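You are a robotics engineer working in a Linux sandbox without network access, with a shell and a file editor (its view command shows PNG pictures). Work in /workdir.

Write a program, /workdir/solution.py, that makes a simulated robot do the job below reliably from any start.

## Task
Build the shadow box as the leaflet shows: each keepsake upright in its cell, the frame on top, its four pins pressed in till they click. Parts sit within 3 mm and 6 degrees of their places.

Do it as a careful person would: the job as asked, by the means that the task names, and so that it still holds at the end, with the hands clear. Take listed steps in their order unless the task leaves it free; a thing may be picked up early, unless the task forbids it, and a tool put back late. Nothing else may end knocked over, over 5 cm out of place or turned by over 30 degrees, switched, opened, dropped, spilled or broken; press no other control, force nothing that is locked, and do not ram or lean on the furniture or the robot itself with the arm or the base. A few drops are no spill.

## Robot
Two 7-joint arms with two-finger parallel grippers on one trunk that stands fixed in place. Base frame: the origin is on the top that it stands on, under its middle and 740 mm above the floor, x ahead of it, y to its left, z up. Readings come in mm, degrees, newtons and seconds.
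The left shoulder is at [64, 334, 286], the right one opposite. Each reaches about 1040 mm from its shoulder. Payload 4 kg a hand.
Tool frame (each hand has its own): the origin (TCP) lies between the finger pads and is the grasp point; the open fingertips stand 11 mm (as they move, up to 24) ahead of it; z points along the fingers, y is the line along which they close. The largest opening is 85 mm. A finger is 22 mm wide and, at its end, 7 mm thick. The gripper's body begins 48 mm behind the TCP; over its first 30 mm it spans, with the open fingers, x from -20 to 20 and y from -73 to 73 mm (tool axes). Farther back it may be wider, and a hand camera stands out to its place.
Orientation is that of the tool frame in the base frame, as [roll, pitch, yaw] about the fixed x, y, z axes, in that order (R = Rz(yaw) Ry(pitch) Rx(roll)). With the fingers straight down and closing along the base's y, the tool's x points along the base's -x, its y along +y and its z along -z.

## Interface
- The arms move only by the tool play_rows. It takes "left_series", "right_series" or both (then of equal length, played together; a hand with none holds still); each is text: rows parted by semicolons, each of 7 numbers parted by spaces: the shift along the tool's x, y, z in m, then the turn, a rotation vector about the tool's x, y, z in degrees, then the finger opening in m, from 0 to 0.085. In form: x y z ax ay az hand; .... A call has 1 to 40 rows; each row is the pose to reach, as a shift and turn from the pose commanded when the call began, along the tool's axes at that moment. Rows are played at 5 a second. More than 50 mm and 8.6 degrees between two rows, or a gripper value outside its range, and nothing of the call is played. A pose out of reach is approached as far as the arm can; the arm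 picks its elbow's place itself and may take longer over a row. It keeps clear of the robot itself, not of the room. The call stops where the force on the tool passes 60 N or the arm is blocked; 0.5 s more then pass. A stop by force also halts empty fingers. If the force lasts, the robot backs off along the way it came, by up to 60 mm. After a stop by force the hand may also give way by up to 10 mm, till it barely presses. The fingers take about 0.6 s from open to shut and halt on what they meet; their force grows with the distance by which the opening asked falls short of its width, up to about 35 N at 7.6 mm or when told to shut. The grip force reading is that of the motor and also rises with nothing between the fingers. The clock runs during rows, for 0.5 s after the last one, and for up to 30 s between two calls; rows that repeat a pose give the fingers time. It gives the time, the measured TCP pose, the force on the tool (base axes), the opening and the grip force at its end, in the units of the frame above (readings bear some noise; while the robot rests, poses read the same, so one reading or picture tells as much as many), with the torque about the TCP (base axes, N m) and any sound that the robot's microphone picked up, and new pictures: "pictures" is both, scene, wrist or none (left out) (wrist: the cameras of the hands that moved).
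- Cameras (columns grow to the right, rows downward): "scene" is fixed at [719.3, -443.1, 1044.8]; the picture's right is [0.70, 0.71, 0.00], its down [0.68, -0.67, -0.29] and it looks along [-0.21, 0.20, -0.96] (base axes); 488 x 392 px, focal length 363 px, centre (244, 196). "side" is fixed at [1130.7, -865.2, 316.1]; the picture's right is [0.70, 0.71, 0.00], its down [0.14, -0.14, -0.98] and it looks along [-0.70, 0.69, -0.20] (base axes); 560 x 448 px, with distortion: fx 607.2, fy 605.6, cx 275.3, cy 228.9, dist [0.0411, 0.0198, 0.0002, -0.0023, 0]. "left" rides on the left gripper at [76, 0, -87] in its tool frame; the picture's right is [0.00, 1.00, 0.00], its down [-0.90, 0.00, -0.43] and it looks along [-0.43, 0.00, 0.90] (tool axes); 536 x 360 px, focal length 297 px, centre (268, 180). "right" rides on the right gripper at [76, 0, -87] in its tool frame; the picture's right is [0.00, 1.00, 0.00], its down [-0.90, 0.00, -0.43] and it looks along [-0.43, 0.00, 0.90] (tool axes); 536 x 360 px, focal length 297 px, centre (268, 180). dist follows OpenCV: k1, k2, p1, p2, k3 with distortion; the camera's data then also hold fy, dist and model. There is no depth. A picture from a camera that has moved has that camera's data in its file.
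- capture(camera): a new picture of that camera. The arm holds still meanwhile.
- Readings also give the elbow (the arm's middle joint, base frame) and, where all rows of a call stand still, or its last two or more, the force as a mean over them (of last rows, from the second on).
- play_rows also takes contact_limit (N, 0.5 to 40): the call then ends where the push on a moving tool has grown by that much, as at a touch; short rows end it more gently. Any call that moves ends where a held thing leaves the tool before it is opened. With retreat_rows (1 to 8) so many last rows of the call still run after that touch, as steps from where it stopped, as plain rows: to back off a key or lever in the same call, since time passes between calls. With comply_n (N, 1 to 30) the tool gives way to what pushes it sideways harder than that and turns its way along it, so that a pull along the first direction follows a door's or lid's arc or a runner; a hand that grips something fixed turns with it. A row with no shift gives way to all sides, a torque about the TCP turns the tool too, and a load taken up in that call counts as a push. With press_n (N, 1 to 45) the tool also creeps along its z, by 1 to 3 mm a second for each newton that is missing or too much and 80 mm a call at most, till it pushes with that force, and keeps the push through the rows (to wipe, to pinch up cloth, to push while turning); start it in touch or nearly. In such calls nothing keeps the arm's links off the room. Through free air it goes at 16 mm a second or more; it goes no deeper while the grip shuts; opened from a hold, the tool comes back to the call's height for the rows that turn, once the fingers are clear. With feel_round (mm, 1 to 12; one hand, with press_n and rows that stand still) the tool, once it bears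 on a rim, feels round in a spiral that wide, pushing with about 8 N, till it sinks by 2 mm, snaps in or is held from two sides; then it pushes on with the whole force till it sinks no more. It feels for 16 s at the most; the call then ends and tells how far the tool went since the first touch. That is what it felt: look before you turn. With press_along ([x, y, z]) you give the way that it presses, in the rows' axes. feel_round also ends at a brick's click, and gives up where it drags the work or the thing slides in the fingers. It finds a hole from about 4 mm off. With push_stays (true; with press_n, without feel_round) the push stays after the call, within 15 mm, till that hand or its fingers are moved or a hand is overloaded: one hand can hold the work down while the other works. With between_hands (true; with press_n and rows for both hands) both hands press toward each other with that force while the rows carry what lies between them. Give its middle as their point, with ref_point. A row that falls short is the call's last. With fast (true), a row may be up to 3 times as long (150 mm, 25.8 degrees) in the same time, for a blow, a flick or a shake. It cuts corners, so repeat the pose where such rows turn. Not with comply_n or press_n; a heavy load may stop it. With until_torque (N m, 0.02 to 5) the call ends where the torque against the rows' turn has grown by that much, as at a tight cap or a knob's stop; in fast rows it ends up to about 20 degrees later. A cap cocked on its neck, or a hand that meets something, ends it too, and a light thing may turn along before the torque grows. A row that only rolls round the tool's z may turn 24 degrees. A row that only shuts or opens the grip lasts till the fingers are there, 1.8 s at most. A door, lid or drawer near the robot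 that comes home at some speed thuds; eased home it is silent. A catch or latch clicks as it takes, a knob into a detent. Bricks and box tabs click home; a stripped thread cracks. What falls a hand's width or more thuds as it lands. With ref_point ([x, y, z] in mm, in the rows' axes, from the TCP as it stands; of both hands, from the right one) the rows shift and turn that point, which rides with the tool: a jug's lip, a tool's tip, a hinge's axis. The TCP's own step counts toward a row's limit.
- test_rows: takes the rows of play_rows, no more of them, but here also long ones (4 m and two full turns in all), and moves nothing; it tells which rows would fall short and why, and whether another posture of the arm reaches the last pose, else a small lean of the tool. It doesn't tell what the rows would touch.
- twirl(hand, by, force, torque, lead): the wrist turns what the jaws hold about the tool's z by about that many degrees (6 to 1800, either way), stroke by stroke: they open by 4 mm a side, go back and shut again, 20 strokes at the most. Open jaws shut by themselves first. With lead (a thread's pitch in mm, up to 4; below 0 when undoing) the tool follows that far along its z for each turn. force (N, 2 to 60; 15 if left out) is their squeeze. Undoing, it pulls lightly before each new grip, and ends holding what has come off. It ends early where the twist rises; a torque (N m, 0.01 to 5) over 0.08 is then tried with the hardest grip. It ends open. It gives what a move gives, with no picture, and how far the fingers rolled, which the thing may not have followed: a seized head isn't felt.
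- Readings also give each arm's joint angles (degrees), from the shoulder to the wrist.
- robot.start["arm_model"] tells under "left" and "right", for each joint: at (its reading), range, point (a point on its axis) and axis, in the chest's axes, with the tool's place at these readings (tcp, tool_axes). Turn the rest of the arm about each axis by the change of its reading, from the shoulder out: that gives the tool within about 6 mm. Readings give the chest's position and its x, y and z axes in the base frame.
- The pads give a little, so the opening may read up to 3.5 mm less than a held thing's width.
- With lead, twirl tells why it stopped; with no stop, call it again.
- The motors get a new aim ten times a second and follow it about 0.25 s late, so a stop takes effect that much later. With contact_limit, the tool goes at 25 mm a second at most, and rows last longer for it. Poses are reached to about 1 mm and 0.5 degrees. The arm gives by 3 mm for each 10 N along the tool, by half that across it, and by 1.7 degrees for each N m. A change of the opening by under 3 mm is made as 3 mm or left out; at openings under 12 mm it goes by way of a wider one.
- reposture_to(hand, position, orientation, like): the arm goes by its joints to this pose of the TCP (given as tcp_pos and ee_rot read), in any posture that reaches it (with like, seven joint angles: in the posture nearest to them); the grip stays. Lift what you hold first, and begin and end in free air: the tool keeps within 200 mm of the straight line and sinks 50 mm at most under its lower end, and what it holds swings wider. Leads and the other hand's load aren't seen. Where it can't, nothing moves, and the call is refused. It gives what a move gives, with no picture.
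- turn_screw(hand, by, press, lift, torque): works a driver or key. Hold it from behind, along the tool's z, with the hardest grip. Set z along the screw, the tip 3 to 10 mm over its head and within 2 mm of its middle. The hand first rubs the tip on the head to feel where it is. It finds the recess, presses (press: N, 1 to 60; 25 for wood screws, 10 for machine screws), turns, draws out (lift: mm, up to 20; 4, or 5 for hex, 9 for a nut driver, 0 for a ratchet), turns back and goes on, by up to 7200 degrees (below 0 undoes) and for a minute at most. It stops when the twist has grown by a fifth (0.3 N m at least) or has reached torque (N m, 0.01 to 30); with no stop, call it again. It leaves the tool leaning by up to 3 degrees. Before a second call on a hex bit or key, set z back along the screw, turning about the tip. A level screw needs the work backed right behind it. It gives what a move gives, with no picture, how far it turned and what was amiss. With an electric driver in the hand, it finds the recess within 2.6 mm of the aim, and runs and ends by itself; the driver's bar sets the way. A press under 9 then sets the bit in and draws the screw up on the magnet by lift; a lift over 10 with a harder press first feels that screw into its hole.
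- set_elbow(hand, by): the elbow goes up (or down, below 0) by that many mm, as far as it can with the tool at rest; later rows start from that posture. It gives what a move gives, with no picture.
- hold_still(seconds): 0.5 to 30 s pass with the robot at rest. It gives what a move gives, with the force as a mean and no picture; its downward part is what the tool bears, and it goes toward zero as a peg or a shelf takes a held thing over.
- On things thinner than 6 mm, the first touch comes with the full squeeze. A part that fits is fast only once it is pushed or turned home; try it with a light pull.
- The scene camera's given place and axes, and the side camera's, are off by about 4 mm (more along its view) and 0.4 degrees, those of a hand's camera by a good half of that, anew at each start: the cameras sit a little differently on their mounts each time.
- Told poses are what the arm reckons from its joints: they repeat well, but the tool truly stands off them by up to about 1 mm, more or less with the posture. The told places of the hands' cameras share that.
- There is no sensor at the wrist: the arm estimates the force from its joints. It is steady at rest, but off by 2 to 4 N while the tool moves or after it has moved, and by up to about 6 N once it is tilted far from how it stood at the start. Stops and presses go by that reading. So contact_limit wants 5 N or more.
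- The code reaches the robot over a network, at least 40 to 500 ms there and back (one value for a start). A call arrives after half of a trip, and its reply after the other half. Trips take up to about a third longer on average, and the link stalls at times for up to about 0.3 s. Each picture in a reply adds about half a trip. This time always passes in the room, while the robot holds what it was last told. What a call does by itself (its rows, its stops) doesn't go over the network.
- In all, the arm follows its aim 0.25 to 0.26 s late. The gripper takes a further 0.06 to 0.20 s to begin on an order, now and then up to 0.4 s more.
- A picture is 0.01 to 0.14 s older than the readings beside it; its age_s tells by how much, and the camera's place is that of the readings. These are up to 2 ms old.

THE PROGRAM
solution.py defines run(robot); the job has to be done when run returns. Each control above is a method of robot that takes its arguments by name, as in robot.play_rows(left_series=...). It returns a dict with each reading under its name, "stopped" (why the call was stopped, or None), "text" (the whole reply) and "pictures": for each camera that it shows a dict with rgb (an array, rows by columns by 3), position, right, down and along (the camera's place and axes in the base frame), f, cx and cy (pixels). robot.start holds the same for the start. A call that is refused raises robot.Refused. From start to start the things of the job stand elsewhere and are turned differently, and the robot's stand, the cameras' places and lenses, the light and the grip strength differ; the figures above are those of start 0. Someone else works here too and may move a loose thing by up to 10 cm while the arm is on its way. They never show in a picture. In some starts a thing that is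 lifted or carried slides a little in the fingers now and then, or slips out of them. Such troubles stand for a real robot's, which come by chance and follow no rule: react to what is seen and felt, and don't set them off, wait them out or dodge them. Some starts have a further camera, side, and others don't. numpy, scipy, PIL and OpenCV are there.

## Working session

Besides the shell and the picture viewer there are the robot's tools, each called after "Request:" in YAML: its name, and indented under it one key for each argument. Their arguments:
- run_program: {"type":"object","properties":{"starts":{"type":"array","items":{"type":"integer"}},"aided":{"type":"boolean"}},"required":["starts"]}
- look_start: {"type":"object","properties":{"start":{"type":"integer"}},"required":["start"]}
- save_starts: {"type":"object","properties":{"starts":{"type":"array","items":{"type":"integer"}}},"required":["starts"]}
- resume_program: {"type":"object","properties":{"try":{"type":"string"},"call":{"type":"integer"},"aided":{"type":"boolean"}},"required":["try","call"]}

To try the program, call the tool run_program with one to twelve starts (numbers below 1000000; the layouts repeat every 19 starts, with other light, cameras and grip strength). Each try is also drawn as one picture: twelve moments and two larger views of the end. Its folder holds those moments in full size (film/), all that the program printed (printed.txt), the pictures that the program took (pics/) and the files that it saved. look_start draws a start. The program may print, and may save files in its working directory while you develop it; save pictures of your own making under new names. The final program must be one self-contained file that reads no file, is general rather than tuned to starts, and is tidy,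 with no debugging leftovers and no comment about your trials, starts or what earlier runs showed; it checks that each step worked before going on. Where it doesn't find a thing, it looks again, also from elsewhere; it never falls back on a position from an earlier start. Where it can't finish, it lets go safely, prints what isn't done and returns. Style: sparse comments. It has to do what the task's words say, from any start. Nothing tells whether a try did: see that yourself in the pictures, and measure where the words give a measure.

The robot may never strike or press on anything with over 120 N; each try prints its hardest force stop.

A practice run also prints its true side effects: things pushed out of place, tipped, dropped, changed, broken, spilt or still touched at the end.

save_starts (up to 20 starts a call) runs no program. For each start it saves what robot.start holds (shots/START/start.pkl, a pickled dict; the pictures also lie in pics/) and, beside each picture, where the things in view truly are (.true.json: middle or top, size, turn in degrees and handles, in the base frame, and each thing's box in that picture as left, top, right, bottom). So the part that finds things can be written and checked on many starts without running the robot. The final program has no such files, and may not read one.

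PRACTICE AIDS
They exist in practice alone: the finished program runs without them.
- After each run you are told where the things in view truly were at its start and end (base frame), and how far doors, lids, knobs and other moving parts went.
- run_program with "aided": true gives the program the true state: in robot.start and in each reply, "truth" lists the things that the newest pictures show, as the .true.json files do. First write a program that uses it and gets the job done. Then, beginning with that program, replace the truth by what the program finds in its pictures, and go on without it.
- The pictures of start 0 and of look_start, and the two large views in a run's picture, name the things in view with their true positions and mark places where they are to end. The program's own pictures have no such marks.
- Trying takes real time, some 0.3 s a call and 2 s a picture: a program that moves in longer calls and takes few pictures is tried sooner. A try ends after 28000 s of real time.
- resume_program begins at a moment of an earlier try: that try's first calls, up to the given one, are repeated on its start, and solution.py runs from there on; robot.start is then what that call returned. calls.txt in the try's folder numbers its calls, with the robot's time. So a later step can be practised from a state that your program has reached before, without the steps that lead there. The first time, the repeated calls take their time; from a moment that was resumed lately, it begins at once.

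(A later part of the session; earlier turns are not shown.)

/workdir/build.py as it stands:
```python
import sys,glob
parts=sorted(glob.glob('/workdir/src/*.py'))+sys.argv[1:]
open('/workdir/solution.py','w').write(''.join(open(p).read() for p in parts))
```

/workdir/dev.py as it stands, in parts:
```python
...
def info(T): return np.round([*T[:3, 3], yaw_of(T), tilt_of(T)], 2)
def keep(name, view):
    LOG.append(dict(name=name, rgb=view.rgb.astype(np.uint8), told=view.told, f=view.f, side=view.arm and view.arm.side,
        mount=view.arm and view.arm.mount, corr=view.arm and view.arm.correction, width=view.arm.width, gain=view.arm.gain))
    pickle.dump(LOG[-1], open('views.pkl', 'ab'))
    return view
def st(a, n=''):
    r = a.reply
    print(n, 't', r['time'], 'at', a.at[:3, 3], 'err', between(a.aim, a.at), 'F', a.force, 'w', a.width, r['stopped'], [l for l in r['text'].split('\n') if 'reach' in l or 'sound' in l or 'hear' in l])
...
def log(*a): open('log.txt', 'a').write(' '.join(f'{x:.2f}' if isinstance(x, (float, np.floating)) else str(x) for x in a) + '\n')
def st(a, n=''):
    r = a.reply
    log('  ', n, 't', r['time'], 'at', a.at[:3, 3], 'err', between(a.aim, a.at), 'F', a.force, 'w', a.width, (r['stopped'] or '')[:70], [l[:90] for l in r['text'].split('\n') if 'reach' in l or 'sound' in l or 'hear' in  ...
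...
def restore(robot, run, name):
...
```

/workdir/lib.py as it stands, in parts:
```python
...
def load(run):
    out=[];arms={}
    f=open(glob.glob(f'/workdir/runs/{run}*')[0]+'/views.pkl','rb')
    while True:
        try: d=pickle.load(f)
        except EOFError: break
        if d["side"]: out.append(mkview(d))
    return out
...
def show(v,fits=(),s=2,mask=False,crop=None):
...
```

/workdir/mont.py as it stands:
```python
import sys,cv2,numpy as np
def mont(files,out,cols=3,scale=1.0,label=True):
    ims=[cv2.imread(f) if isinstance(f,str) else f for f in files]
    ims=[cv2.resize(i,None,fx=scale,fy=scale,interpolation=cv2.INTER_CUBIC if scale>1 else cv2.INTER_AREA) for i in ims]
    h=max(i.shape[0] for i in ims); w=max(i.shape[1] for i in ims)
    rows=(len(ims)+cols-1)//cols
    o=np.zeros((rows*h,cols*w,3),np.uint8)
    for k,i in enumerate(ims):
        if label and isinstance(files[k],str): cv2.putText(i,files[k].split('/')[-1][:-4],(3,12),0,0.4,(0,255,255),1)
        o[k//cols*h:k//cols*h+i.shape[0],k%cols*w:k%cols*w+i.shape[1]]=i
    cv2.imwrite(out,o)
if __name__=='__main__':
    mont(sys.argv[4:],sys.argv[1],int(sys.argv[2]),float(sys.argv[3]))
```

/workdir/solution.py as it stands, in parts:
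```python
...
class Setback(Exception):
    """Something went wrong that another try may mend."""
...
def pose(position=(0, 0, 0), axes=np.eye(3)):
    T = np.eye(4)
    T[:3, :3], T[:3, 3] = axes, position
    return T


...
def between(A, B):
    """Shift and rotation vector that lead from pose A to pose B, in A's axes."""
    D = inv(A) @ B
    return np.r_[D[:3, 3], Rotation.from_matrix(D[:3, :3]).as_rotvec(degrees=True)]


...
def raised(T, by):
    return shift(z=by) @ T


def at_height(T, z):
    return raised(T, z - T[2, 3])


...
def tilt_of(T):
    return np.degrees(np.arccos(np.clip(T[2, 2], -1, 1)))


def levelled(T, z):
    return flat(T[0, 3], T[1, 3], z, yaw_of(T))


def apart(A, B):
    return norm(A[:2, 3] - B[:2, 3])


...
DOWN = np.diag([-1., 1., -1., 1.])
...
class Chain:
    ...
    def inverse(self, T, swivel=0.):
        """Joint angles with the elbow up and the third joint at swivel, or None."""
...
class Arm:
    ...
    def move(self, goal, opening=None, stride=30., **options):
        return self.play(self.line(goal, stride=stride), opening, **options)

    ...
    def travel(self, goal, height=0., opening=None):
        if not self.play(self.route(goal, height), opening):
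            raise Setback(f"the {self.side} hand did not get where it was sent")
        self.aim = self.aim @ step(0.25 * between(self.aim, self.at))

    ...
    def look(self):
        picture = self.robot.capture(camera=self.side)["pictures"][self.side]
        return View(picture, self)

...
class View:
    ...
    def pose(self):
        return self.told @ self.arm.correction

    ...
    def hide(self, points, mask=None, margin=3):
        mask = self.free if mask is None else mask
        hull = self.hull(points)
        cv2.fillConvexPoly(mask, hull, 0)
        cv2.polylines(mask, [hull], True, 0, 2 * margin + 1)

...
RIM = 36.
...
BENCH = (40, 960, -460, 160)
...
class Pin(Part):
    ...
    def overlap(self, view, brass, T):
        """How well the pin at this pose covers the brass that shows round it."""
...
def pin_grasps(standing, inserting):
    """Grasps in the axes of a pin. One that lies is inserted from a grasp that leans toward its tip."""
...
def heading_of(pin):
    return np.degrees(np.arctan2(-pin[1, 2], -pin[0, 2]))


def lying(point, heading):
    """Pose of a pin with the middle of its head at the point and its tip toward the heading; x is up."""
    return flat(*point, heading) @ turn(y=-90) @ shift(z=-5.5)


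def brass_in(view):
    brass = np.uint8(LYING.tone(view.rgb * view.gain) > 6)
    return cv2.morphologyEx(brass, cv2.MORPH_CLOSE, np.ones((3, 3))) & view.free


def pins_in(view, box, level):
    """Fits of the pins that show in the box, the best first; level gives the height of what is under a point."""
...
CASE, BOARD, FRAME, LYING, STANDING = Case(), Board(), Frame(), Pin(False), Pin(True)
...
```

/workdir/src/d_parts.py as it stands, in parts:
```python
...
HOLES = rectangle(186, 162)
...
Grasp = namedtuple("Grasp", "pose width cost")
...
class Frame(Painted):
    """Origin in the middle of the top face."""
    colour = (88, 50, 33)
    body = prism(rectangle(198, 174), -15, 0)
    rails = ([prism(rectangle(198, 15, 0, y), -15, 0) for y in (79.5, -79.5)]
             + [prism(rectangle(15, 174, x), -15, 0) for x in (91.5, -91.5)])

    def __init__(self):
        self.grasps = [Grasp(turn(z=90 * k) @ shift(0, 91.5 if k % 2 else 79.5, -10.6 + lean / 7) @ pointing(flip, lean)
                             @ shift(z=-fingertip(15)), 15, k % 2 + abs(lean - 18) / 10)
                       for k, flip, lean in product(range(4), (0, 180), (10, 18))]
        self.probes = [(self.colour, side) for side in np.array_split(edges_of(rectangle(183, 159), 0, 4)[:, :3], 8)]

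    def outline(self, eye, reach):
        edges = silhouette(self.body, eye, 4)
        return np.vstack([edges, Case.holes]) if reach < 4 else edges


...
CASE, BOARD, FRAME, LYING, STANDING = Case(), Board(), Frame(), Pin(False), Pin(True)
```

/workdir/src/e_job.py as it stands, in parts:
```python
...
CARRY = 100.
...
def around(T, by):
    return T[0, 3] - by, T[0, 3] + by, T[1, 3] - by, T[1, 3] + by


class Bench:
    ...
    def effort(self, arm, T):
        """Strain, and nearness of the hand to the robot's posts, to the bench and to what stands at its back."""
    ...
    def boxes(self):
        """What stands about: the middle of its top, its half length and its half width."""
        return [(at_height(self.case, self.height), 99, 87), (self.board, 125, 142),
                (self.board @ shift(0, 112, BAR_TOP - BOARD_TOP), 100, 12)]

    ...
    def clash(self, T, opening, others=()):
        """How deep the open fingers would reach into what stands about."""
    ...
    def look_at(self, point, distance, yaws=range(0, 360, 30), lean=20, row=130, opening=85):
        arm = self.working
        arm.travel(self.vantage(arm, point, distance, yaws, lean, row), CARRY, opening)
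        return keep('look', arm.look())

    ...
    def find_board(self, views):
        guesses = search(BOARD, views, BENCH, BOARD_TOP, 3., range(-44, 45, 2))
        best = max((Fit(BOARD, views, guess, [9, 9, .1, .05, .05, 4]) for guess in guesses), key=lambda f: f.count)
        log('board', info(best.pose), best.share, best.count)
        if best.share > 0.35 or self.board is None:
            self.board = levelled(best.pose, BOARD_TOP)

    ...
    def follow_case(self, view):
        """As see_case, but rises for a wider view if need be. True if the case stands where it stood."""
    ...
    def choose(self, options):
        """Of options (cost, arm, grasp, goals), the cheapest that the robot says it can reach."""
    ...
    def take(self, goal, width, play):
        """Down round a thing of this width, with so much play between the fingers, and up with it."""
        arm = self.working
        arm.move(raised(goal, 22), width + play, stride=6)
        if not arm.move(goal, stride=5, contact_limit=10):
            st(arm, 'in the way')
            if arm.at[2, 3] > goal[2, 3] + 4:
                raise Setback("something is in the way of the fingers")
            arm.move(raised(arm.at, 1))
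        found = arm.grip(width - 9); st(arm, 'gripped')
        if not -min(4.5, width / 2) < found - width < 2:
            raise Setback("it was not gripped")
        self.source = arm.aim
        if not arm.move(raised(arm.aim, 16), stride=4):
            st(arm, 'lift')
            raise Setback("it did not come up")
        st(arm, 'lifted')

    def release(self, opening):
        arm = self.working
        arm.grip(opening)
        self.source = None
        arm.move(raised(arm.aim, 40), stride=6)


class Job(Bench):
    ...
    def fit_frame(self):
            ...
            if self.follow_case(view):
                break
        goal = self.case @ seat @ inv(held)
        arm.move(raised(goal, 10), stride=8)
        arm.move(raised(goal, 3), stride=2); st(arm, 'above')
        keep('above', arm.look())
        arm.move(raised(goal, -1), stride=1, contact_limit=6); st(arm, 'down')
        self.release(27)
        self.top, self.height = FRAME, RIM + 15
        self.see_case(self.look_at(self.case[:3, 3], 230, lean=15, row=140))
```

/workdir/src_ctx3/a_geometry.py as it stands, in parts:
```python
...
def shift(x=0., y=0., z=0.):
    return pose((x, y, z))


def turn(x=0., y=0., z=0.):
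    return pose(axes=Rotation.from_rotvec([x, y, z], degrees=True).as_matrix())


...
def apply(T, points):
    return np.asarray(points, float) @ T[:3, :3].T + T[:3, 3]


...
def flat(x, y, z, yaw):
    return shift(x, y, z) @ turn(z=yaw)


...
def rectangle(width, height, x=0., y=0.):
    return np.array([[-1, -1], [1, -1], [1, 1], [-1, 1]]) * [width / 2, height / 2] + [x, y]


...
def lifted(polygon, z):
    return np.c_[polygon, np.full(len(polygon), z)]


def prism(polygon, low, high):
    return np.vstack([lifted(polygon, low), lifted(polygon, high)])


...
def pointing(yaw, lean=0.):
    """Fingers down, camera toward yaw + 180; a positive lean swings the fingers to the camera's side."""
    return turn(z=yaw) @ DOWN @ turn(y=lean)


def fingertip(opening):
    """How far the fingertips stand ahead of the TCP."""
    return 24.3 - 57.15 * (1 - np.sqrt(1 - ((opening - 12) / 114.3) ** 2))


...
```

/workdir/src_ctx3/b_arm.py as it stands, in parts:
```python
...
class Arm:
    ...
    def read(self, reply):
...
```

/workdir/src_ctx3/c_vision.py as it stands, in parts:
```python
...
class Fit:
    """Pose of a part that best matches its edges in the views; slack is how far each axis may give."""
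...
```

View /workdir/v/a.png

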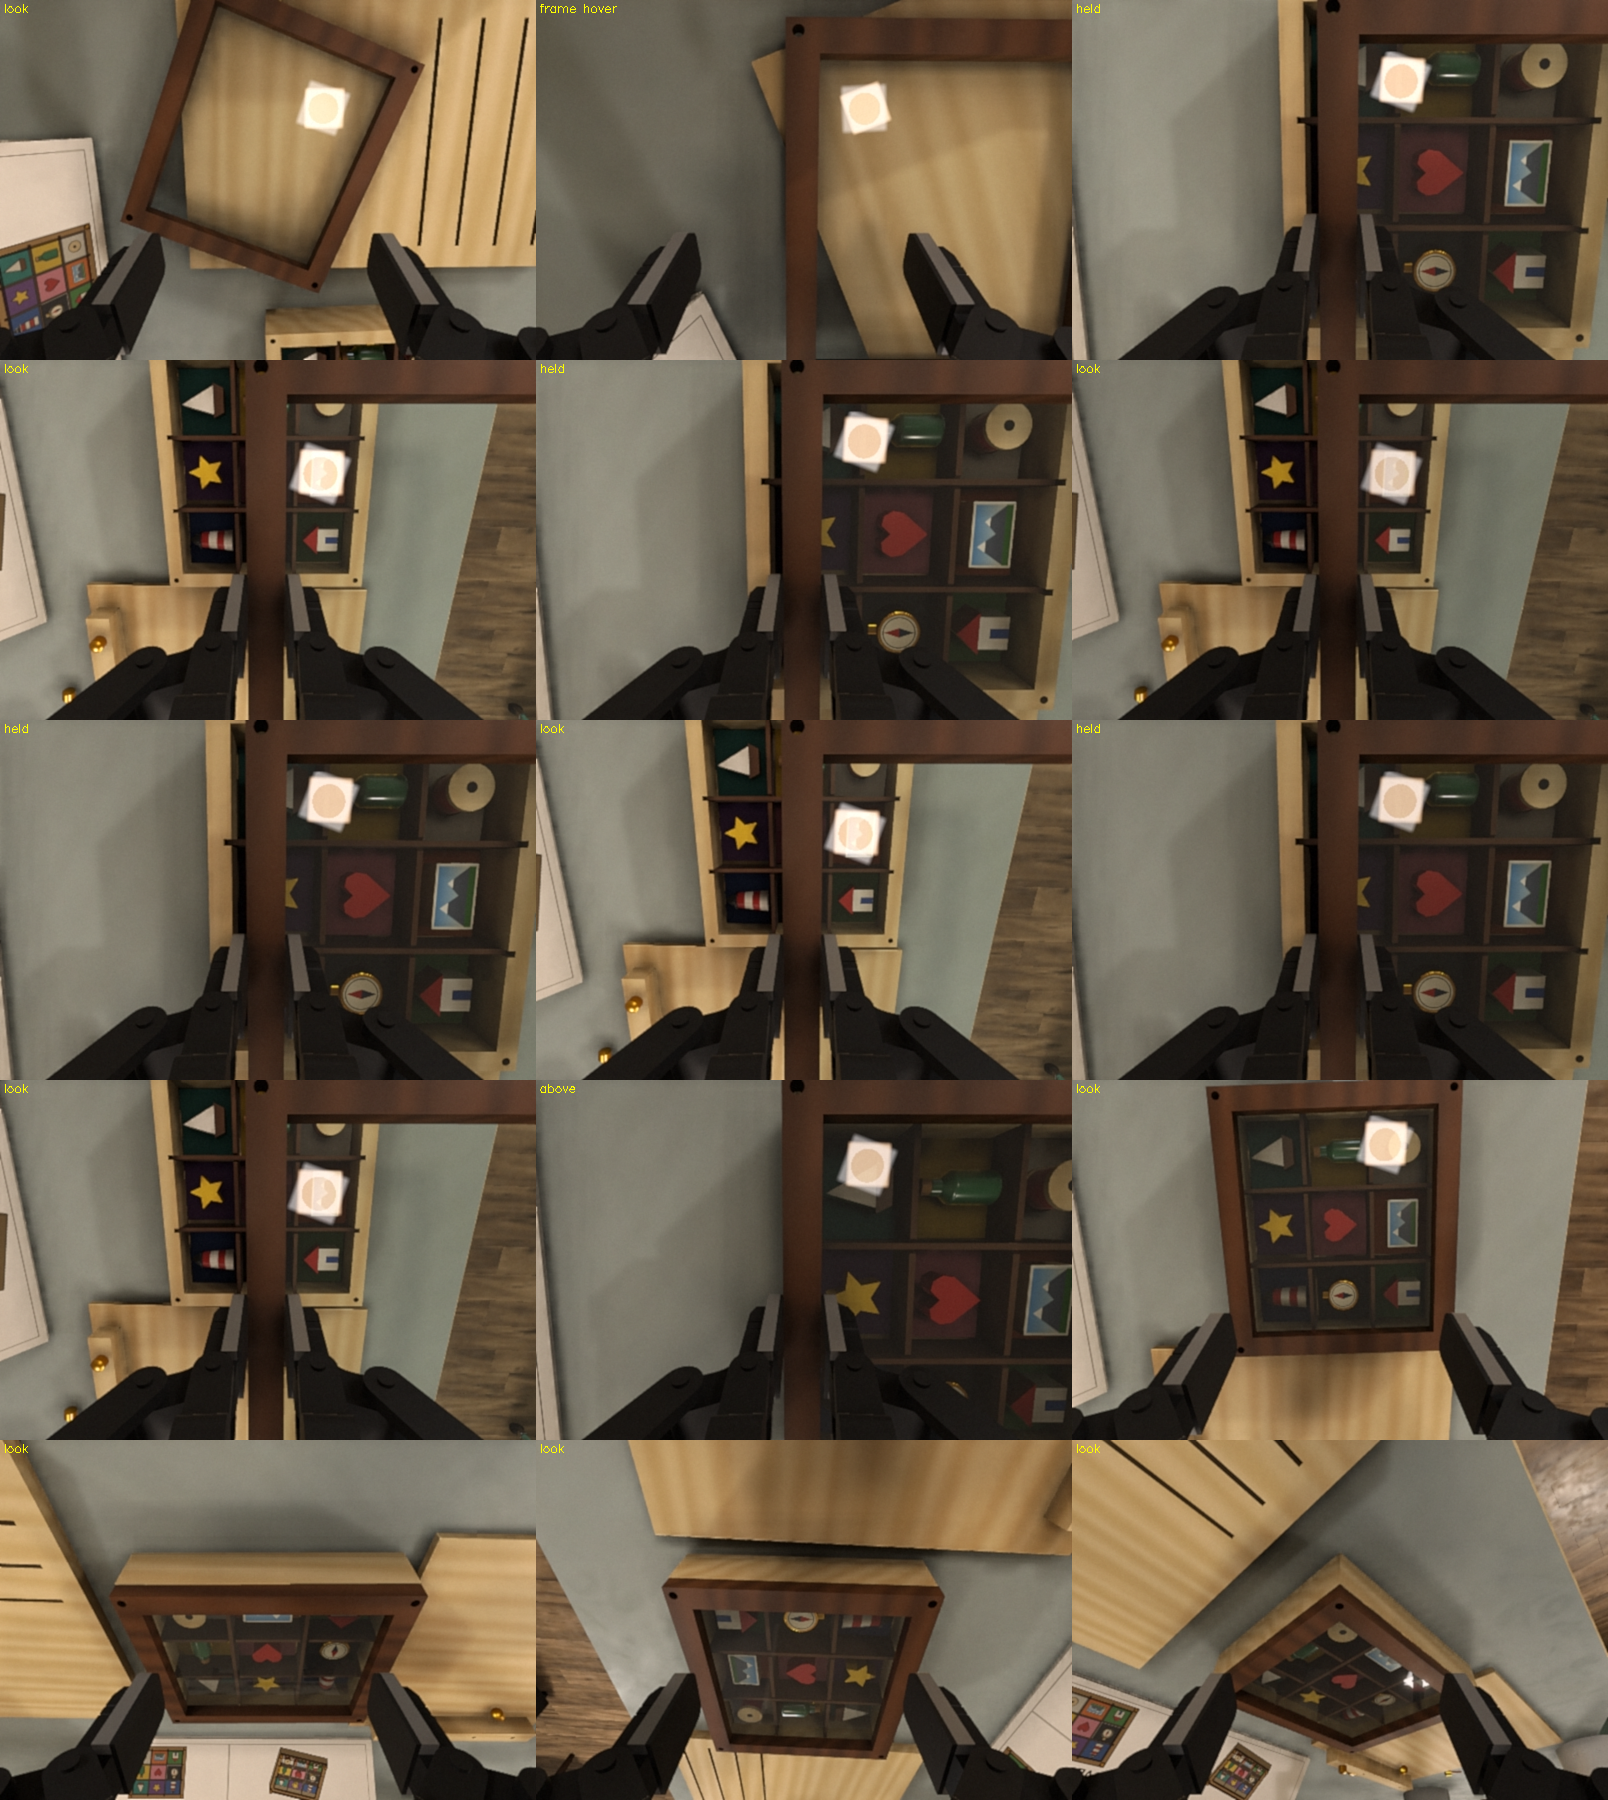

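```bash
cd /workdir
python3 - <<'E'
s=open('src/d_parts.py').read()
s=s.replace('''    """Origin in the middle of the top face."""
    colour = (88, 50, 33)
    body = prism(rectangle(198, 174), -15, 0)
    rails = ([prism(rectangle(198, 15, 0, y), -15, 0) for y in (79.5, -79.5)]
             + [prism(rectangle(15, 174, x), -15, 0) for x in (91.5, -91.5)])
''','''    """Origin in the middle of the top face. Under the rails, a lip of 3 mm fits into the case."""
    colour, thickness = (88, 50, 33), 12.
    body = prism(rectangle(198, 174), -thickness, 0)
    rails = ([prism(rectangle(198, 16, 0, y), -12, 0) for y in (79, -79)]
             + [prism(rectangle(16, 174, x), -12, 0) for x in (91, -91)])
''')
s=s.replace('''Grasp(turn(z=90 * k) @ shift(0, 91.5 if k % 2 else 79.5, -10.6 + lean / 7) @ pointing(flip, lean)
                             @ shift(z=-fingertip(15)), 15, k % 2 + abs(lean - 18) / 10)
                       for k, flip, lean in product(range(4), (0, 180), (10, 18))]''','''Grasp(turn(z=90 * k) @ shift(0, 91 if k % 2 else 79, -8) @ turn(z=flip) @ shift(-12)
                             @ pointing(0, 18) @ shift(z=-fingertip(16)), 16, k % 2)
                       for k, flip in product(range(4), (0, 180))]''')
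open('src/d_parts.py','w').write(s)
E
cat > t5.py <<'E'
from lib import *
vs=load('030_start17')
T=flat(490.6,-198,48,2.2)
for V in [[v] for v in vs[-4:]]+[vs[-4:]]:
    f=Fit(FRAME,V,T,[3,3,3,2,2,2]); print(info(f.pose),round(f.share,2),f.count,f.doubt,apply(f.pose,lifted(HOLES,0))[:,2])
T=flat(743,-108.5,27,158.3)
for V in [[v] for v in vs[2:5]]:
    f=Fit(FRAME,V,T,[3,3,3,2,2,2]); print(info(f.pose),round(f.share,2),f.count,f.doubt,apply(f.pose,lifted(HOLES,0))[:,2])
E
python3 t5.py
```

```text
[ 490.8  -197.5    47.39    2.24    0.13] 0.97 131.0 [0.11 0.1  0.09 0.14 0.11 0.04] [47.11 47.38 47.66 47.39]
[ 490.61 -197.05   47.24    2.44    0.23] 0.92 151.0 [0.08 0.1  0.08 0.04 0.09 0.08] [47.3  47.71 47.17 46.76]
[ 491.67 -197.11   47.73    2.19    0.11] 0.91 159.18942 [0.08 0.07 0.08 0.07 0.04 0.04] [47.95 47.77 47.5  47.68]
[ 489.86 -196.74   46.78    2.16    0.11] 0.94 120.636795 [0.29 0.28 0.3  0.1  0.08 0.07] [46.63 46.62 46.92 46.93]
[ 491.12 -197.29   47.65    2.21    0.18] 0.84 502.5243 [0.04 0.03 0.03 0.03 0.03 0.02] [47.83 47.98 47.47 47.32]
[ 743.52 -108.58   26.32  158.3     0.34] 0.97 192.82425 [0.11 0.11 0.3  0.33 0.26 0.06] [25.98 25.71 26.65 26.92]
[ 743.15 -108.42   26.68  158.36    0.07] 1.0 182.0 [0.1  0.09 0.08 0.14 0.11 0.03] [26.75 26.55 26.61 26.82]
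[ 740.88 -107.79   29.78  158.28    2.34] 0.83 61.2683 [0.64 0.16 2.41 0.33 1.36 0.1 ] [33.34 25.78 26.21 33.77]
```

```bash
cd /workdir && python3 - <<'E'
s=open('src/e_job.py').read()
s+='''
    # ---- pins

    def find_pin(self):
        scan = self.scan((0, 1, 4, 5, 2, 3))
        while not self.loose:
            view = next(scan, None)
            if view is None:
                raise Setback("no loose pin is to be seen")
            self.find_board([view])
            view.hide(apply(self.case, prism(rectangle(200, 176), -RIM, 30)))
            self.loose = [fit for fit in pins_in(view, BENCH, self.level) if all(apart(fit.pose, T) > 15 for T in self.false)]
            log('pins', [(f.part.standing, f.pose[:3, 3].round(), round(heading_of(f.pose)), round(f.score, 2)) for f in self.loose])
        return self.loose.pop(0)

    def plan_pin(self, pin, T, hole):
        """A grasp that brings the pin to the hole, or one that lays it out for such a grasp."""
        others = [(at_height(levelled(fit.pose, 0), fit.pose[2, 3] + 12), 10, 10) for fit in self.loose]
        options = []
        for inserting in (True,) if pin.standing else (True, False):
            takes = []
            for arm, grasp in product((self.right, self.left), pin_grasps(pin.standing, inserting)):
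                if arm is self.right or pin.standing or not inserting:
                    cost = grasp.cost + (arm is self.left) + 3 * self.clash(T @ grasp.pose, grasp.width + 4, others)
                    takes.append((cost + self.effort(arm, T @ grasp.pose), arm, grasp))
            for cost, arm, grasp in sorted(takes, key=lambda take: take[0])[:8]:
                if inserting:
                    ends = [(0, hole @ turn(z=a) @ shift(z=12)) for a in range(0, 360, 15)]
                else:
                    ends = self.layouts()
                cost, end = min(((cost + extra + self.effort(arm, P @ grasp.pose), P) for extra, P in ends), key=lambda e: e[0])
                options.append((cost, arm, grasp, [T @ grasp.pose, end @ grasp.pose]))
        return self.choose(options)

    def layouts(self):
        """Costs and poses of a pin laid on the board for the right hand."""
        spots = [apply(self.board, (x, y, 6.5)) for x, y in product((20, 60), (-40, 0, 40))]
        spot = max(spots, key=lambda p: min([60] + [norm(p - fit.pose[:3, 3]) for fit in self.loose]) + p[0] / 10)
        grasp = pin_grasps(False, True)[0].pose
        return [(4 + self.effort(self.right, P @ grasp), P) for P in (lying(spot, a) for a in range(0, 360, 30))]

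    def take_pin(self, fit, hole):
        pin, T = fit.part, fit.pose
        self.plan_pin(pin, T, hole)
        view = self.look_at(apply(T, (0, 0, 2)), 125, lean=20)
        found = pins_in(view, around(T, 30), self.level)
        log('  close', [(f.part.standing, f.pose[:3, 3], round(heading_of(f.pose), 1), round(f.score, 2)) for f in found])
        if not found or found[0].score < 0.6:
            self.false.append(T)
            raise Setback("it is not where it seemed to be")
        pin, T = found[0].part, found[0].pose
        grasp, goals = self.plan_pin(pin, T, hole)
        arm = self.working
        arm.travel(raised(goals[0], 30), CARRY, 60)
        hover = keep('pin hover', arm.look())
        fit = Fit(pin, [view, hover], T, [2, 2, .5, .1, .1, .1] if pin.standing else [1.5, 2, 2, 5, 3, .1], (4, 3, 2, 2))
        log('  two views', between(T, fit.pose), fit.share, fit.count, pin.overlap(hover, brass_in(hover), fit.pose))
        goal = fit.pose @ grasp.pose if pin.standing else lying(apply(fit.pose, (0, 0, 5.5)), heading_of(fit.pose)) @ grasp.pose
        self.take(goal, grasp.width, 5)
        return goals[1] @ inv(grasp.pose), inv(arm.gripped) @ fit.pose, grasp

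    def insert_pin(self, corner, upright, held):
        arm = self.working
        for attempt in range(4):
            over = shift(*apply(self.case, corner)) @ upright @ shift(z=19) @ inv(held)
            arm.travel(raised(over, 6) @ shift(y=8), 0 if attempt else CARRY); st(arm, 'over')
            view = keep('pin held', arm.look())
            across = turn(z=np.degrees(np.arctan2(*inv(held)[[0, 1], 1])) * -1)
            fit = Fit(LYING, [view], view.tool @ held @ across, [1, .4, .5, 1, 2, .1], (6, 3, 2, 2))
            log('  in hand', between(view.tool @ held @ across, fit.pose), fit.share, fit.count, fit.doubt)
            held = inv(view.tool) @ fit.pose @ inv(across)
            view.hide(apply(fit.pose, LYING.head)); view.hide(apply(fit.pose, LYING.shaft))
            if not self.follow_case(view):
                continue
            over = shift(*apply(self.case, corner)) @ upright @ shift(z=19) @ inv(held)
            arm.move(raised(over, 2), stride=2); st(arm, 'above')
            keep('pin above', arm.look())
            ok = arm.move(raised(over, -10), stride=1, contact_limit=6); st(arm, 'in')
            keep('pin in', arm.look())
            if arm.at[2, 3] < over[2, 3] - 6:
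                return self.release(20)
            arm.move(raised(over, 6), stride=2)
        raise Setback("it does not go into its hole")

    def press_pin(self, corner):
        arm = self.working
        poses = [shift(*apply(self.case, corner) + (0, 0, 12)) @ pointing(yaw) @ shift(z=-fingertip(0)) for yaw in range(0, 360, 30)]
        home = min(poses, key=lambda T: self.effort(arm, T) + norm(between(arm.aim, T)[3:]) / 200)
        arm.travel(raised(home, 30), CARRY, 0)
        keep('pin stands', arm.look())
        for limit in (6, 12, 12, 12, 12):
            arm.move(raised(home, -16), stride=1, contact_limit=limit); st(arm, 'press %.1f' % (arm.at[2, 3] - home[2, 3]))
            log(arm.reply['text'][-300:])
        arm.move(raised(home, 30), stride=4)
        keep('pin pressed', arm.look())

    def fit_pin(self, corner):
        corner = np.r_[corner, FRAME.thickness]
        fit = self.find_pin()
        for _ in range(3):
            end, held, grasp = self.take_pin(fit, shift(*apply(self.case, corner)))
            if tilt_of(end) < 45:
                self.insert_pin(corner, pose(axes=end[:3, :3]), held)
                return self.press_pin(corner)
            arm = self.working
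            arm.travel(raised(end @ grasp.pose, 10), CARRY)
            arm.move(end @ grasp.pose, stride=2, contact_limit=6); st(arm, 'laid')
            self.release(grasp.width + 8)
            fit.pose = end
'''
s=s.replace("        self.source = arm.aim\n","        self.source, arm.gripped = arm.aim, arm.at\n")
s=s.replace("self.top, self.height = FRAME, RIM + 15","self.top, self.height = FRAME, RIM + FRAME.thickness")
open('src/e_job.py','w').write(s)
E
cat > exp.py <<'E'
def run(robot):
    job = restore(robot, '030_start17', 'frame'); R, L = job.right, job.left
    job.height = 48; job.case = levelled(job.case, RIM); job.loose, job.false = [], []
    for k, corner in enumerate(HOLES[[0, 2, 1, 3]]):
        log('PIN', k)
        job.fit_pin(corner)
        job.loose = list(job.loose)
E
python3 build.py dev.py exp.py && python3 -c "import runpy; runpy.run_path('solution.py')" && cat > t5.py <<'E'
from lib import *
import time
class Rb:
    start=pickle.load(open('shots/17/start.pkl','rb'))
j=Job(Rb()); j.board=flat(253,-166,8,1); j.case=flat(490,-198,36,2); j.height=48; j.loose=[]
j.choose=lambda o: sorted(o,key=lambda x:x[0])[0]
for pin,T in ((LYING,lying((203,-75,14.5),134)),(LYING,lying((236,16,6.5),172)),(LYING,lying((114,-114,6.5),-125)),(STANDING,shift(325,-42,31)),(LYING,lying((313,-166,14.5),0))):
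  for c in HOLES:
    t=time.time(); cost,arm,g,goals=j.plan_pin(pin,T,shift(*apply(j.case,[*c,12])))
    print(round(cost,2),arm.side,g.cost,g.width,info(goals[0]@DOWN),info(goals[1]@DOWN),arm.chain.inverse(goals[1]).round(),round(time.time()-t,1))
E
python3 t5.py
```

```text
23.53 left 4.0 13 [214.33 -86.73  34.37 134.    20.  ] [ 327.81 -213.1    34.37  150.     20.  ] [ 59.  71.   0.  38.  -9.  89. -27.] 0.9
23.53 left 4.0 13 [214.33 -86.73  34.37 134.    20.  ] [ 327.81 -213.1    34.37  150.     20.  ] [ 59.  71.   0.  38.  -9.  89. -27.] 0.9
23.53 left 4.0 13 [214.33 -86.73  34.37 134.    20.  ] [ 327.81 -213.1    34.37  150.     20.  ] [ 59.  71.   0.  38.  -9.  89. -27.] 0.9
23.53 left 4.0 13 [214.33 -86.73  34.37 134.    20.  ] [ 327.81 -213.1    34.37  150.     20.  ] [ 59.  71.   0.  38.  -9.  89. -27.] 0.7
2.27 right 0.0 13 [243.44  14.96  26.38 172.    18.  ] [ 405.03 -262.99   73.01   75.     72.  ] [  40.   68.    0.   82.   34.   97. -163.] 0.7
1.75 right 0.0 13 [243.44  14.96  26.38 172.    18.  ] [ 590.92 -294.91   73.01  -75.     72.  ] [-22.  79.   0.  50. -51. 105. 141.] 0.7
1.94 right 0.0 13 [243.44  14.96  26.38 172.    18.  ] [ 585.26 -133.01   73.01  -75.     72.  ] [ -8.  73.   0.  66. -61.  91. 143.] 0.7
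1.98 right 0.0 13 [243.44  14.96  26.38 172.    18.  ] [ 411.45 -130.24   73.01  -30.     72.  ] [  5.  73.   0.  66. -34. 106. 157.] 0.7
10.68 left 3.0 13 [ 106.99 -124.01   26.12 -125.     10.  ] [ 303.11 -198.84   34.12  150.     10.  ] [ 68.  49.   0.  86.  10.  37. -46.] 0.5
10.68 left 3.0 13 [ 106.99 -124.01   26.12 -125.     10.  ] [ 303.11 -198.84   34.12  150.     10.  ] [ 68.  49.   0.  86.  10.  37. -46.] 0.5
10.68 left 3.0 13 [ 106.99 -124.01   26.12 -125.     10.  ] [ 303.11 -198.84   34.12  150.     10.  ] [ 68.  49.   0.  86.  10.  37. -46.] 0.5
10.68 left 3.0 13 [ 106.99 -124.01   26.12 -125.     10.  ] [ 303.11 -198.84   34.12  150.     10.  ] [ 68.  49.   0.  86.  10.  37. -46.] 0.5
0.0 right 0.0 13 [325.  -42.   56.8   0.    0. ] [ 399.88 -282.2    85.8    45.      0.  ] [   8.   26.    0.  124.    0.   31. -143.] 0.4
0.0 right 0.0 13 [325.  -42.   56.8   0.    0. ] [ 585.77 -275.71   85.8    45.      0.  ] [   6.   43.    0.   87.    0.   51. -141.] 0.4
0.0 right 0.0 13 [325.  -42.   56.8   0.    0. ] [ 580.12 -113.8    85.8    60.      0.  ] [  22.   47.    0.   78.    0.   55. -142.] 0.4
0.0 right 0.0 13 [325.  -42.   56.8   0.    0. ] [ 394.23 -120.29   85.8     0.      0.  ] [ 32.  30.   0. 114.   0.  36. 148.] 0.4
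5.0 left 0.0 13 [ 313.  -166.    33.1    0.     0. ] [ 313.69 -204.95   33.1   150.      0.  ] [ 64.  54.   0.  73.   0.  53. -35.] 0.8
5.0 left 0.0 13 [ 313.  -166.    33.1    0.     0. ] [ 313.69 -204.95   33.1   150.      0.  ] [ 64.  54.   0.  73.   0.  53. -35.] 0.7
5.0 left 0.0 13 [ 313.  -166.    33.1    0.     0. ] [ 313.69 -204.95   33.1   150.      0.  ] [ 64.  54.   0.  73.   0.  53. -35.] 0.7
5.0 left 0.0 13 [ 313.  -166.    33.1    0.     0. ] [ 313.69 -204.95   33.1   150.      0.  ] [ 64.  54.   0.  73.   0.  53. -35.] 0.6
```

```bash
cd /workdir && sed -i 's/shift(0, 112, BAR_TOP/shift(0, 122.5, BAR_TOP/' src/e_job.py && python3 t5.py | head -12 | cut -c1-150 && python3 build.py dev.py exp.py
```

```text
2.37 right 0.6666666666666666 13 [209.61 -81.84  34.38 134.    18.  ] [ 405.03 -262.99   75.01   75.     72.  ] [  40.   68.    0.   82.   34.   97. -
1.84 right 0.6666666666666666 13 [209.61 -81.84  34.38 134.    18.  ] [ 590.92 -294.91   75.01  -75.     72.  ] [-22.  79.   0.  51. -51. 105. 140.] 0
2.03 right 0.6666666666666666 13 [209.61 -81.84  34.38 134.    18.  ] [ 585.26 -133.01   75.01  -75.     72.  ] [ -8.  73.   0.  66. -61.  91. 143.] 0
2.07 right 0.6666666666666666 13 [209.61 -81.84  34.38 134.    18.  ] [ 411.45 -130.24   75.01  -30.     72.  ] [  5.  73.   0.  66. -34. 106. 157.] 0
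2.27 right 0.0 13 [243.44  14.96  26.38 172.    18.  ] [ 405.03 -262.99   73.01   75.     72.  ] [  40.   68.    0.   82.   34.   97. -163.] 0.6
1.75 right 0.0 13 [243.44  14.96  26.38 172.    18.  ] [ 590.92 -294.91   73.01  -75.     72.  ] [-22.  79.   0.  50. -51. 105. 141.] 0.7
1.94 right 0.0 13 [243.44  14.96  26.38 172.    18.  ] [ 585.26 -133.01   73.01  -75.     72.  ] [ -8.  73.   0.  66. -61.  91. 143.] 0.8
1.98 right 0.0 13 [243.44  14.96  26.38 172.    18.  ] [ 411.45 -130.24   73.01  -30.     72.  ] [  5.  73.   0.  66. -34. 106. 157.] 0.7
10.68 left 3.0 13 [ 106.99 -124.01   26.12 -125.     10.  ] [ 303.11 -198.84   34.12  150.     10.  ] [ 68.  49.   0.  86.  10.  37. -46.] 0.5
10.68 left 3.0 13 [ 106.99 -124.01   26.12 -125.     10.  ] [ 303.11 -198.84   34.12  150.     10.  ] [ 68.  49.   0.  86.  10.  37. -46.] 0.6
10.68 left 3.0 13 [ 106.99 -124.01   26.12 -125.     10.  ] [ 303.11 -198.84   34.12  150.     10.  ] [ 68.  49.   0.  86.  10.  37. -46.] 0.5
10.68 left 3.0 13 [ 106.99 -124.01   26.12 -125.     10.  ] [ 303.11 -198.84   34.12  150.     10.  ] [ 68.  49.   0.  86.  10.  37. -46.] 0.5
```

Request:
resume_program:
  try: "030_start17"
  call: 480

```text
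start 17: the program crashed; ended at 946 s after 51 calls; force stops 0; side effects: none; picture: runs/031_start17/film.png
truly, at the start (base frame, mm): keepsake case middle [505.0, -192.0, 18.0], turned 0.0 degrees; lighthouse tile middle [253.0, -196.0, 19.0], turned -2.0 degrees; star tile middle [337.0, -118.0, 17.0], turned 1.0 degrees; boat tile middle [179.0, -303.0, 18.0], turned -32.0 degrees; compass tile middle [167.0, -120.0, 17.0], turned 0.0 degrees; heart tile middle [363.0, -261.0, 18.0], turned 90.0 degrees; bottle tile middle [252.0, -119.0, 18.0], turned -1.0 degrees; house tile middle [254.0, -273.0, 18.0], turned 2.0 degrees; photo tile middle [338.0, -195.0, 17.0], turned -2.0 degrees; spool tile middle [108.0, -211.0, 17.0], turned 157.0 degrees; long divider middle [746.0, -339.0, 17.0], turned 0.0 degrees; short divider middle [746.0, -273.0, 17.0], turned 0.0 degrees; long divider middle [746.0, -306.0, 17.0], turned 0.0 degrees; short divider middle [746.0, -240.0, 17.0], turned 0.0 degrees; glazed frame middle [742.0, -107.0, 20.0], turned -22.0 degrees; corner pin middle [197.0, -68.0, 14.0], turned -136.0 degrees
truly, at the end (base frame, mm): keepsake case middle [490.0, -198.0, 18.0], turned 2.0 degrees; lighthouse tile middle [429.0, -150.0, 17.0], turned 2.0 degrees; star tile middle [490.0, -147.0, 15.0], turned 2.0 degrees; boat tile middle [547.0, -145.0, 16.0], turned 3.0 degrees; compass tile middle [431.0, -201.0, 15.0], turned 2.0 degrees; heart tile middle [491.0, -198.0, 16.0], turned 2.0 degrees; bottle tile middle [549.0, -196.0, 16.0], turned 2.0 degrees; house tile middle [434.0, -250.0, 16.0], turned 2.0 degrees; photo tile middle [492.0, -249.0, 15.0], turned 2.0 degrees; spool tile middle [551.0, -246.0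, 18.0], turned 0.0 degrees; long divider middle [491.0, -223.0, 19.0], turned 2.0 degrees; short divider middle [520.0, -196.0, 19.0], turned 92.0 degrees; long divider middle [489.0, -173.0, 19.0], turned -178.0 degrees; short divider middle [461.0, -199.0, 19.0], turned 92.0 degrees; glazed frame middle [491.0, -199.0, 41.0], turned 2.0 degrees; corner pin middle [302.0, -88.0, 15.0], turned 72.0 degrees
Traceback (most recent call last):
  File "solution.py", line 1463, in run
    job.fit_pin(corner)
    ~~~~~~~~~~~^^^^^^^^
  File "solution.py", line 1395, in fit_pin
    self.insert_pin(corner, pose(axes=end[:3, :3]), held)
    ~~~~~~~~~~~~~~~^^^^^^^^^^^^^^^^^^^^^^^^^^^^^^^^^^^^^^
  File "solution.py", line 1358, in insert_pin
    arm.travel(raised(over, 6) @ shift(y=8), 0 if attempt else CARRY); st(arm, 'over')
    ~~~~~~~~~~^^^^^^^^^^^^^^^^^^^^^^^^^^^^^^^^^^^^^^^^^^^^^^^^^^^^^^^
  File "solution.py", line 267, in travel
    raise Setback(f"the {self.side} hand did not get where it was sent")
<run_path>.Setback: the right hand did not get where it was sent
```

```bash
cd /workdir && rm -f v/a.png && cut -c1-260 runs/031_start17/log.txt && tail -4 runs/031_start17/trace.txt | cut -c1-500 && cat > t6.py <<'E'
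from lib import *
import sys
vs=load(sys.argv[1]); a=int(sys.argv[2]); b=int(sys.argv[3])
print(len(vs))
mont([show(v,s=float(sys.argv[5]) if len(sys.argv)>5 else 1) for v in vs[a:b]],'v/a.png',int(sys.argv[4]))
E
python3 t6.py 031_start17 1 13 3
```

```text
PIN 0
board [ 253.1  -165.75    7.95    0.96    0.01] 0.99 151.00
pins [(True, array([326., -43.,  31.]), 31, np.float64(0.79)), (False, array([200., -71.,  14.]), 129, np.float64(0.73)), (False, array([ 114., -120.,    6.]), -125, np.float64(0.43))]
  plan right 0.00 0.00 13
  close [(True, array([325.44, -42.24,  31.04]), np.float64(20.8), np.float64(0.92))]
  test_rows right hand would fall short: row 11, 12, 13, 14, 15, 16, 17 (row 11: the arm would meet the robot's body; short by 16.0 mm and 207.0 degrees; another posture of the arm reaches the last pose)
  plan right 0.00 0.00 13
  two views [-0.12  0.04 -0.73  0.02  0.    0.  ] 0.76 96.00 0.85
   gripped t 876.00 at [325.2 -42.4  58.2] err [ 0.19  0.12 -2.09 -0.1  -0.18 -0.1 ] F [-0.4 -0.9  2.3] w 12.80  
   lifted t 877.40 at [325.2 -42.4  73.1] err [ 0.19  0.12 -0.99 -0.1  -0.18 -0.1 ] F [ 0.  -0.3 -0.8] w 12.80  
   over t 879.70 at [ 392.6 -282.7  102.4] err [ 0.36  0.3  -1.12 -0.    0.06 -0.  ] F [-0.3  0.8 -1.2] w 12.80  
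  in hand [ 0.09 -0.05 -0.23  0.14 -0.63  0.  ] 0.70 34.97 [0.33 0.2  0.45 0.7  0.45 0.1 ]
  case moved [-0.11 -1.4  -0.06  0.    0.    0.07] 0.84 38.00 [0.13 0.33 0.08]
   above t 881.40 at [ 400.7 -283.7   97.6] err [ 0.21  0.23 -0.53  0.05 -0.15 -0.  ] F [-0.4 -1.1 -1.2] w 12.80  
   in t 884.70 at [ 400.9 -283.    89. ] err [-0.5   0.03 -0.    0.05 -0.15 -0.  ] F [-0.1 -1.2  0.9] w 12.80 stopped in row 13 (right hand): the force on the tool changed by as mu 
   press 12.0 t 894.40 at [ 401.7 -283.7   95.9] err [ 0.16 -0.54 -0.   -0.34  0.09 -0.08] F [0.  1.6 0.5] w 0.00 stopped in row 22 (right hand): the force on the tool changed by as mu 
about the tool's z of: [150.0, -260.0]
chest position: [0.0, -0.1, 285.9]
chest axes: [[1.0, 0.0, 0.0], [0.0, 1.0, 0.0], [0.0, 0.0, 1.0]]
stopped in row 22 (right hand): the force on the tool changed by as much as was asked; the commanded pose now lies on the row's line, as far along as the tool got
   press 4.9 t 897.80 at [ 401.3 -282.9   88.8] err [-0.63 -0.14 -0.   -0.15 -0.31  0.01] F [0.1 0.8 1.2] w 0.00 stopped in row 14 (right hand): the force on the tool changed by as mu 
about the tool's z of: [150.0, -260.0]
chest position: [0.0, -0.1, 285.9]
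chest axes: [[1.0, 0.0, 0.0], [0.0, 1.0, 0.0], [0.0, 0.0, 1.0]]
stopped in row 14 (right hand): the force on the tool changed by as much as was asked; the commanded pose now lies on the row's line, as far along as the tool got
   press 4.8 t 899.70 at [ 401.2 -282.9   88.7] err [-0.63 -0.04 -0.   -0.15 -0.31  0.01] F [-0.8 -0.5  1.3] w 0.00 stopped in row 7 (right hand): the force on the tool changed by as muc 
 about the tool's z of: [150.0, -260.0]
chest position: [0.0, -0.1, 285.9]
chest axes: [[1.0, 0.0, 0.0], [0.0, 1.0, 0.0], [0.0, 0.0, 1.0]]
stopped in row 7 (right hand): the force on the tool changed by as much as was asked; the commanded pose now lies on the row's line, as far along as the tool got
   press 4.9 t 901.60 at [ 401.7 -283.    88.8] err [-0.53 -0.54 -0.   -0.15 -0.31 -0.09] F [ 0.8 -1.1  0.1] w 0.00 stopped in row 7 (right hand): the force on the tool changed by as muc 
 about the tool's z of: [150.0, -260.0]
chest position: [0.0, -0.1, 285.9]
chest axes: [[1.0, 0.0, 0.0], [0.0, 1.0, 0.0], [0.0, 0.0, 1.0]]
stopped in row 7 (right hand): the force on the tool changed by as much as was asked; the commanded pose now lies on the row's line, as far along as the tool got
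   press 4.8 t 903.50 at [ 401.3 -283.1   88.7] err [-0.43 -0.14 -0.   -0.16 -0.31 -0.09] F [1.1 0.3 0.7] w 0.00 stopped in row 6 (right hand): the force on the tool changed by as muc 
 about the tool's z of: [150.0, -260.0]
chest position: [0.0, -0.1, 285.9]
chest axes: [[1.0, 0.0, 0.0], [0.0, 1.0, 0.0], [0.0, 0.0, 1.0]]
stopped in row 6 (right hand): the force on the tool changed by as much as was asked; the commanded pose now lies on the row's line, as far along as the tool got
PIN 1
  test_rows right hand would fall short: row 12, 13 (row 12: joint 1, 6 at its end (1 is at the shoulder); short by 14.0 mm and 74.0 degrees; another posture of the arm reaches the last pose)
  test_rows right hand would fall short: row 12, 13 (row 12: joint 1, 6 at its end (1 is at the shoulder); short by 14.0 mm and 74.0 degrees; another posture of the arm reaches the last pose)
  test_rows right hand would fall short: row 12, 13 (row 12: joint 1, 6 at its end (1 is at the shoulder); short by 14.0 mm and 74.0 degrees; another posture of the arm reaches the last pose)
  plan left 6.00 1.00 13
  close [(False, array([199.09, -70.99,  14.5 ]), np.float64(133.3), np.float64(0.9))]
  plan right 1.43 0.00 13
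  two views [-0.4  -0.09  0.02  0.46 -0.74 -0.  ] 0.73 165.42 0.86
   gripped t 942.50 at [208.7 -80.   34.3] err [-0.01 -0.62 -0.42 -0.21  0.   -0.05] F [ 0.2 -0.2  2.3] w 12.80  
   lifted t 944.00 at [207.9 -80.   50. ] err [-0.44 -0.04  0.04 -0.21  0.   -0.05] F [ 0.1  0.9 -1.7] w 12.80  
941.1 right at [208.4 -80.   34.1] rot [179.8, 18.0, -46.2] q [-120.7  -36.3 -147.7  136.7  -69.3   38.9  -12.4] F [-1.  -0.5  1.5] w 18.0 []
942.5 right at [208.7 -80.   34.3] rot [179.8, 18.0, -46.2] q [-120.7  -36.3 -147.7  136.7  -69.3   38.9  -12.4] F [ 0.2 -0.2  2.3] w 12.8 ['left_mean force: [-2.12, -1.7, 0.13]', 'right_mean force: [-0.2, -0.31, 2.21]']
944.0 right at [207.9 -80.   50. ] rot [179.8, 18.0, -46.2] q [-119.9  -33.2 -146.9  136.3  -64.2   39.5  -17.7] F [ 0.1  0.9 -1.7] w 12.8 []
946.0 right at [286.7 -90.5  99.8] rot [-159.1, 19.6, -11.9] q [-140.   -30.1 -148.5  128.4  -56.6   53.1   20.2] F [-0.6  1.  -0.1] w 4.1 ['stopped in row 8 (right hand): the held thing left the tool; the commanded pose is now the measured one']
10
```

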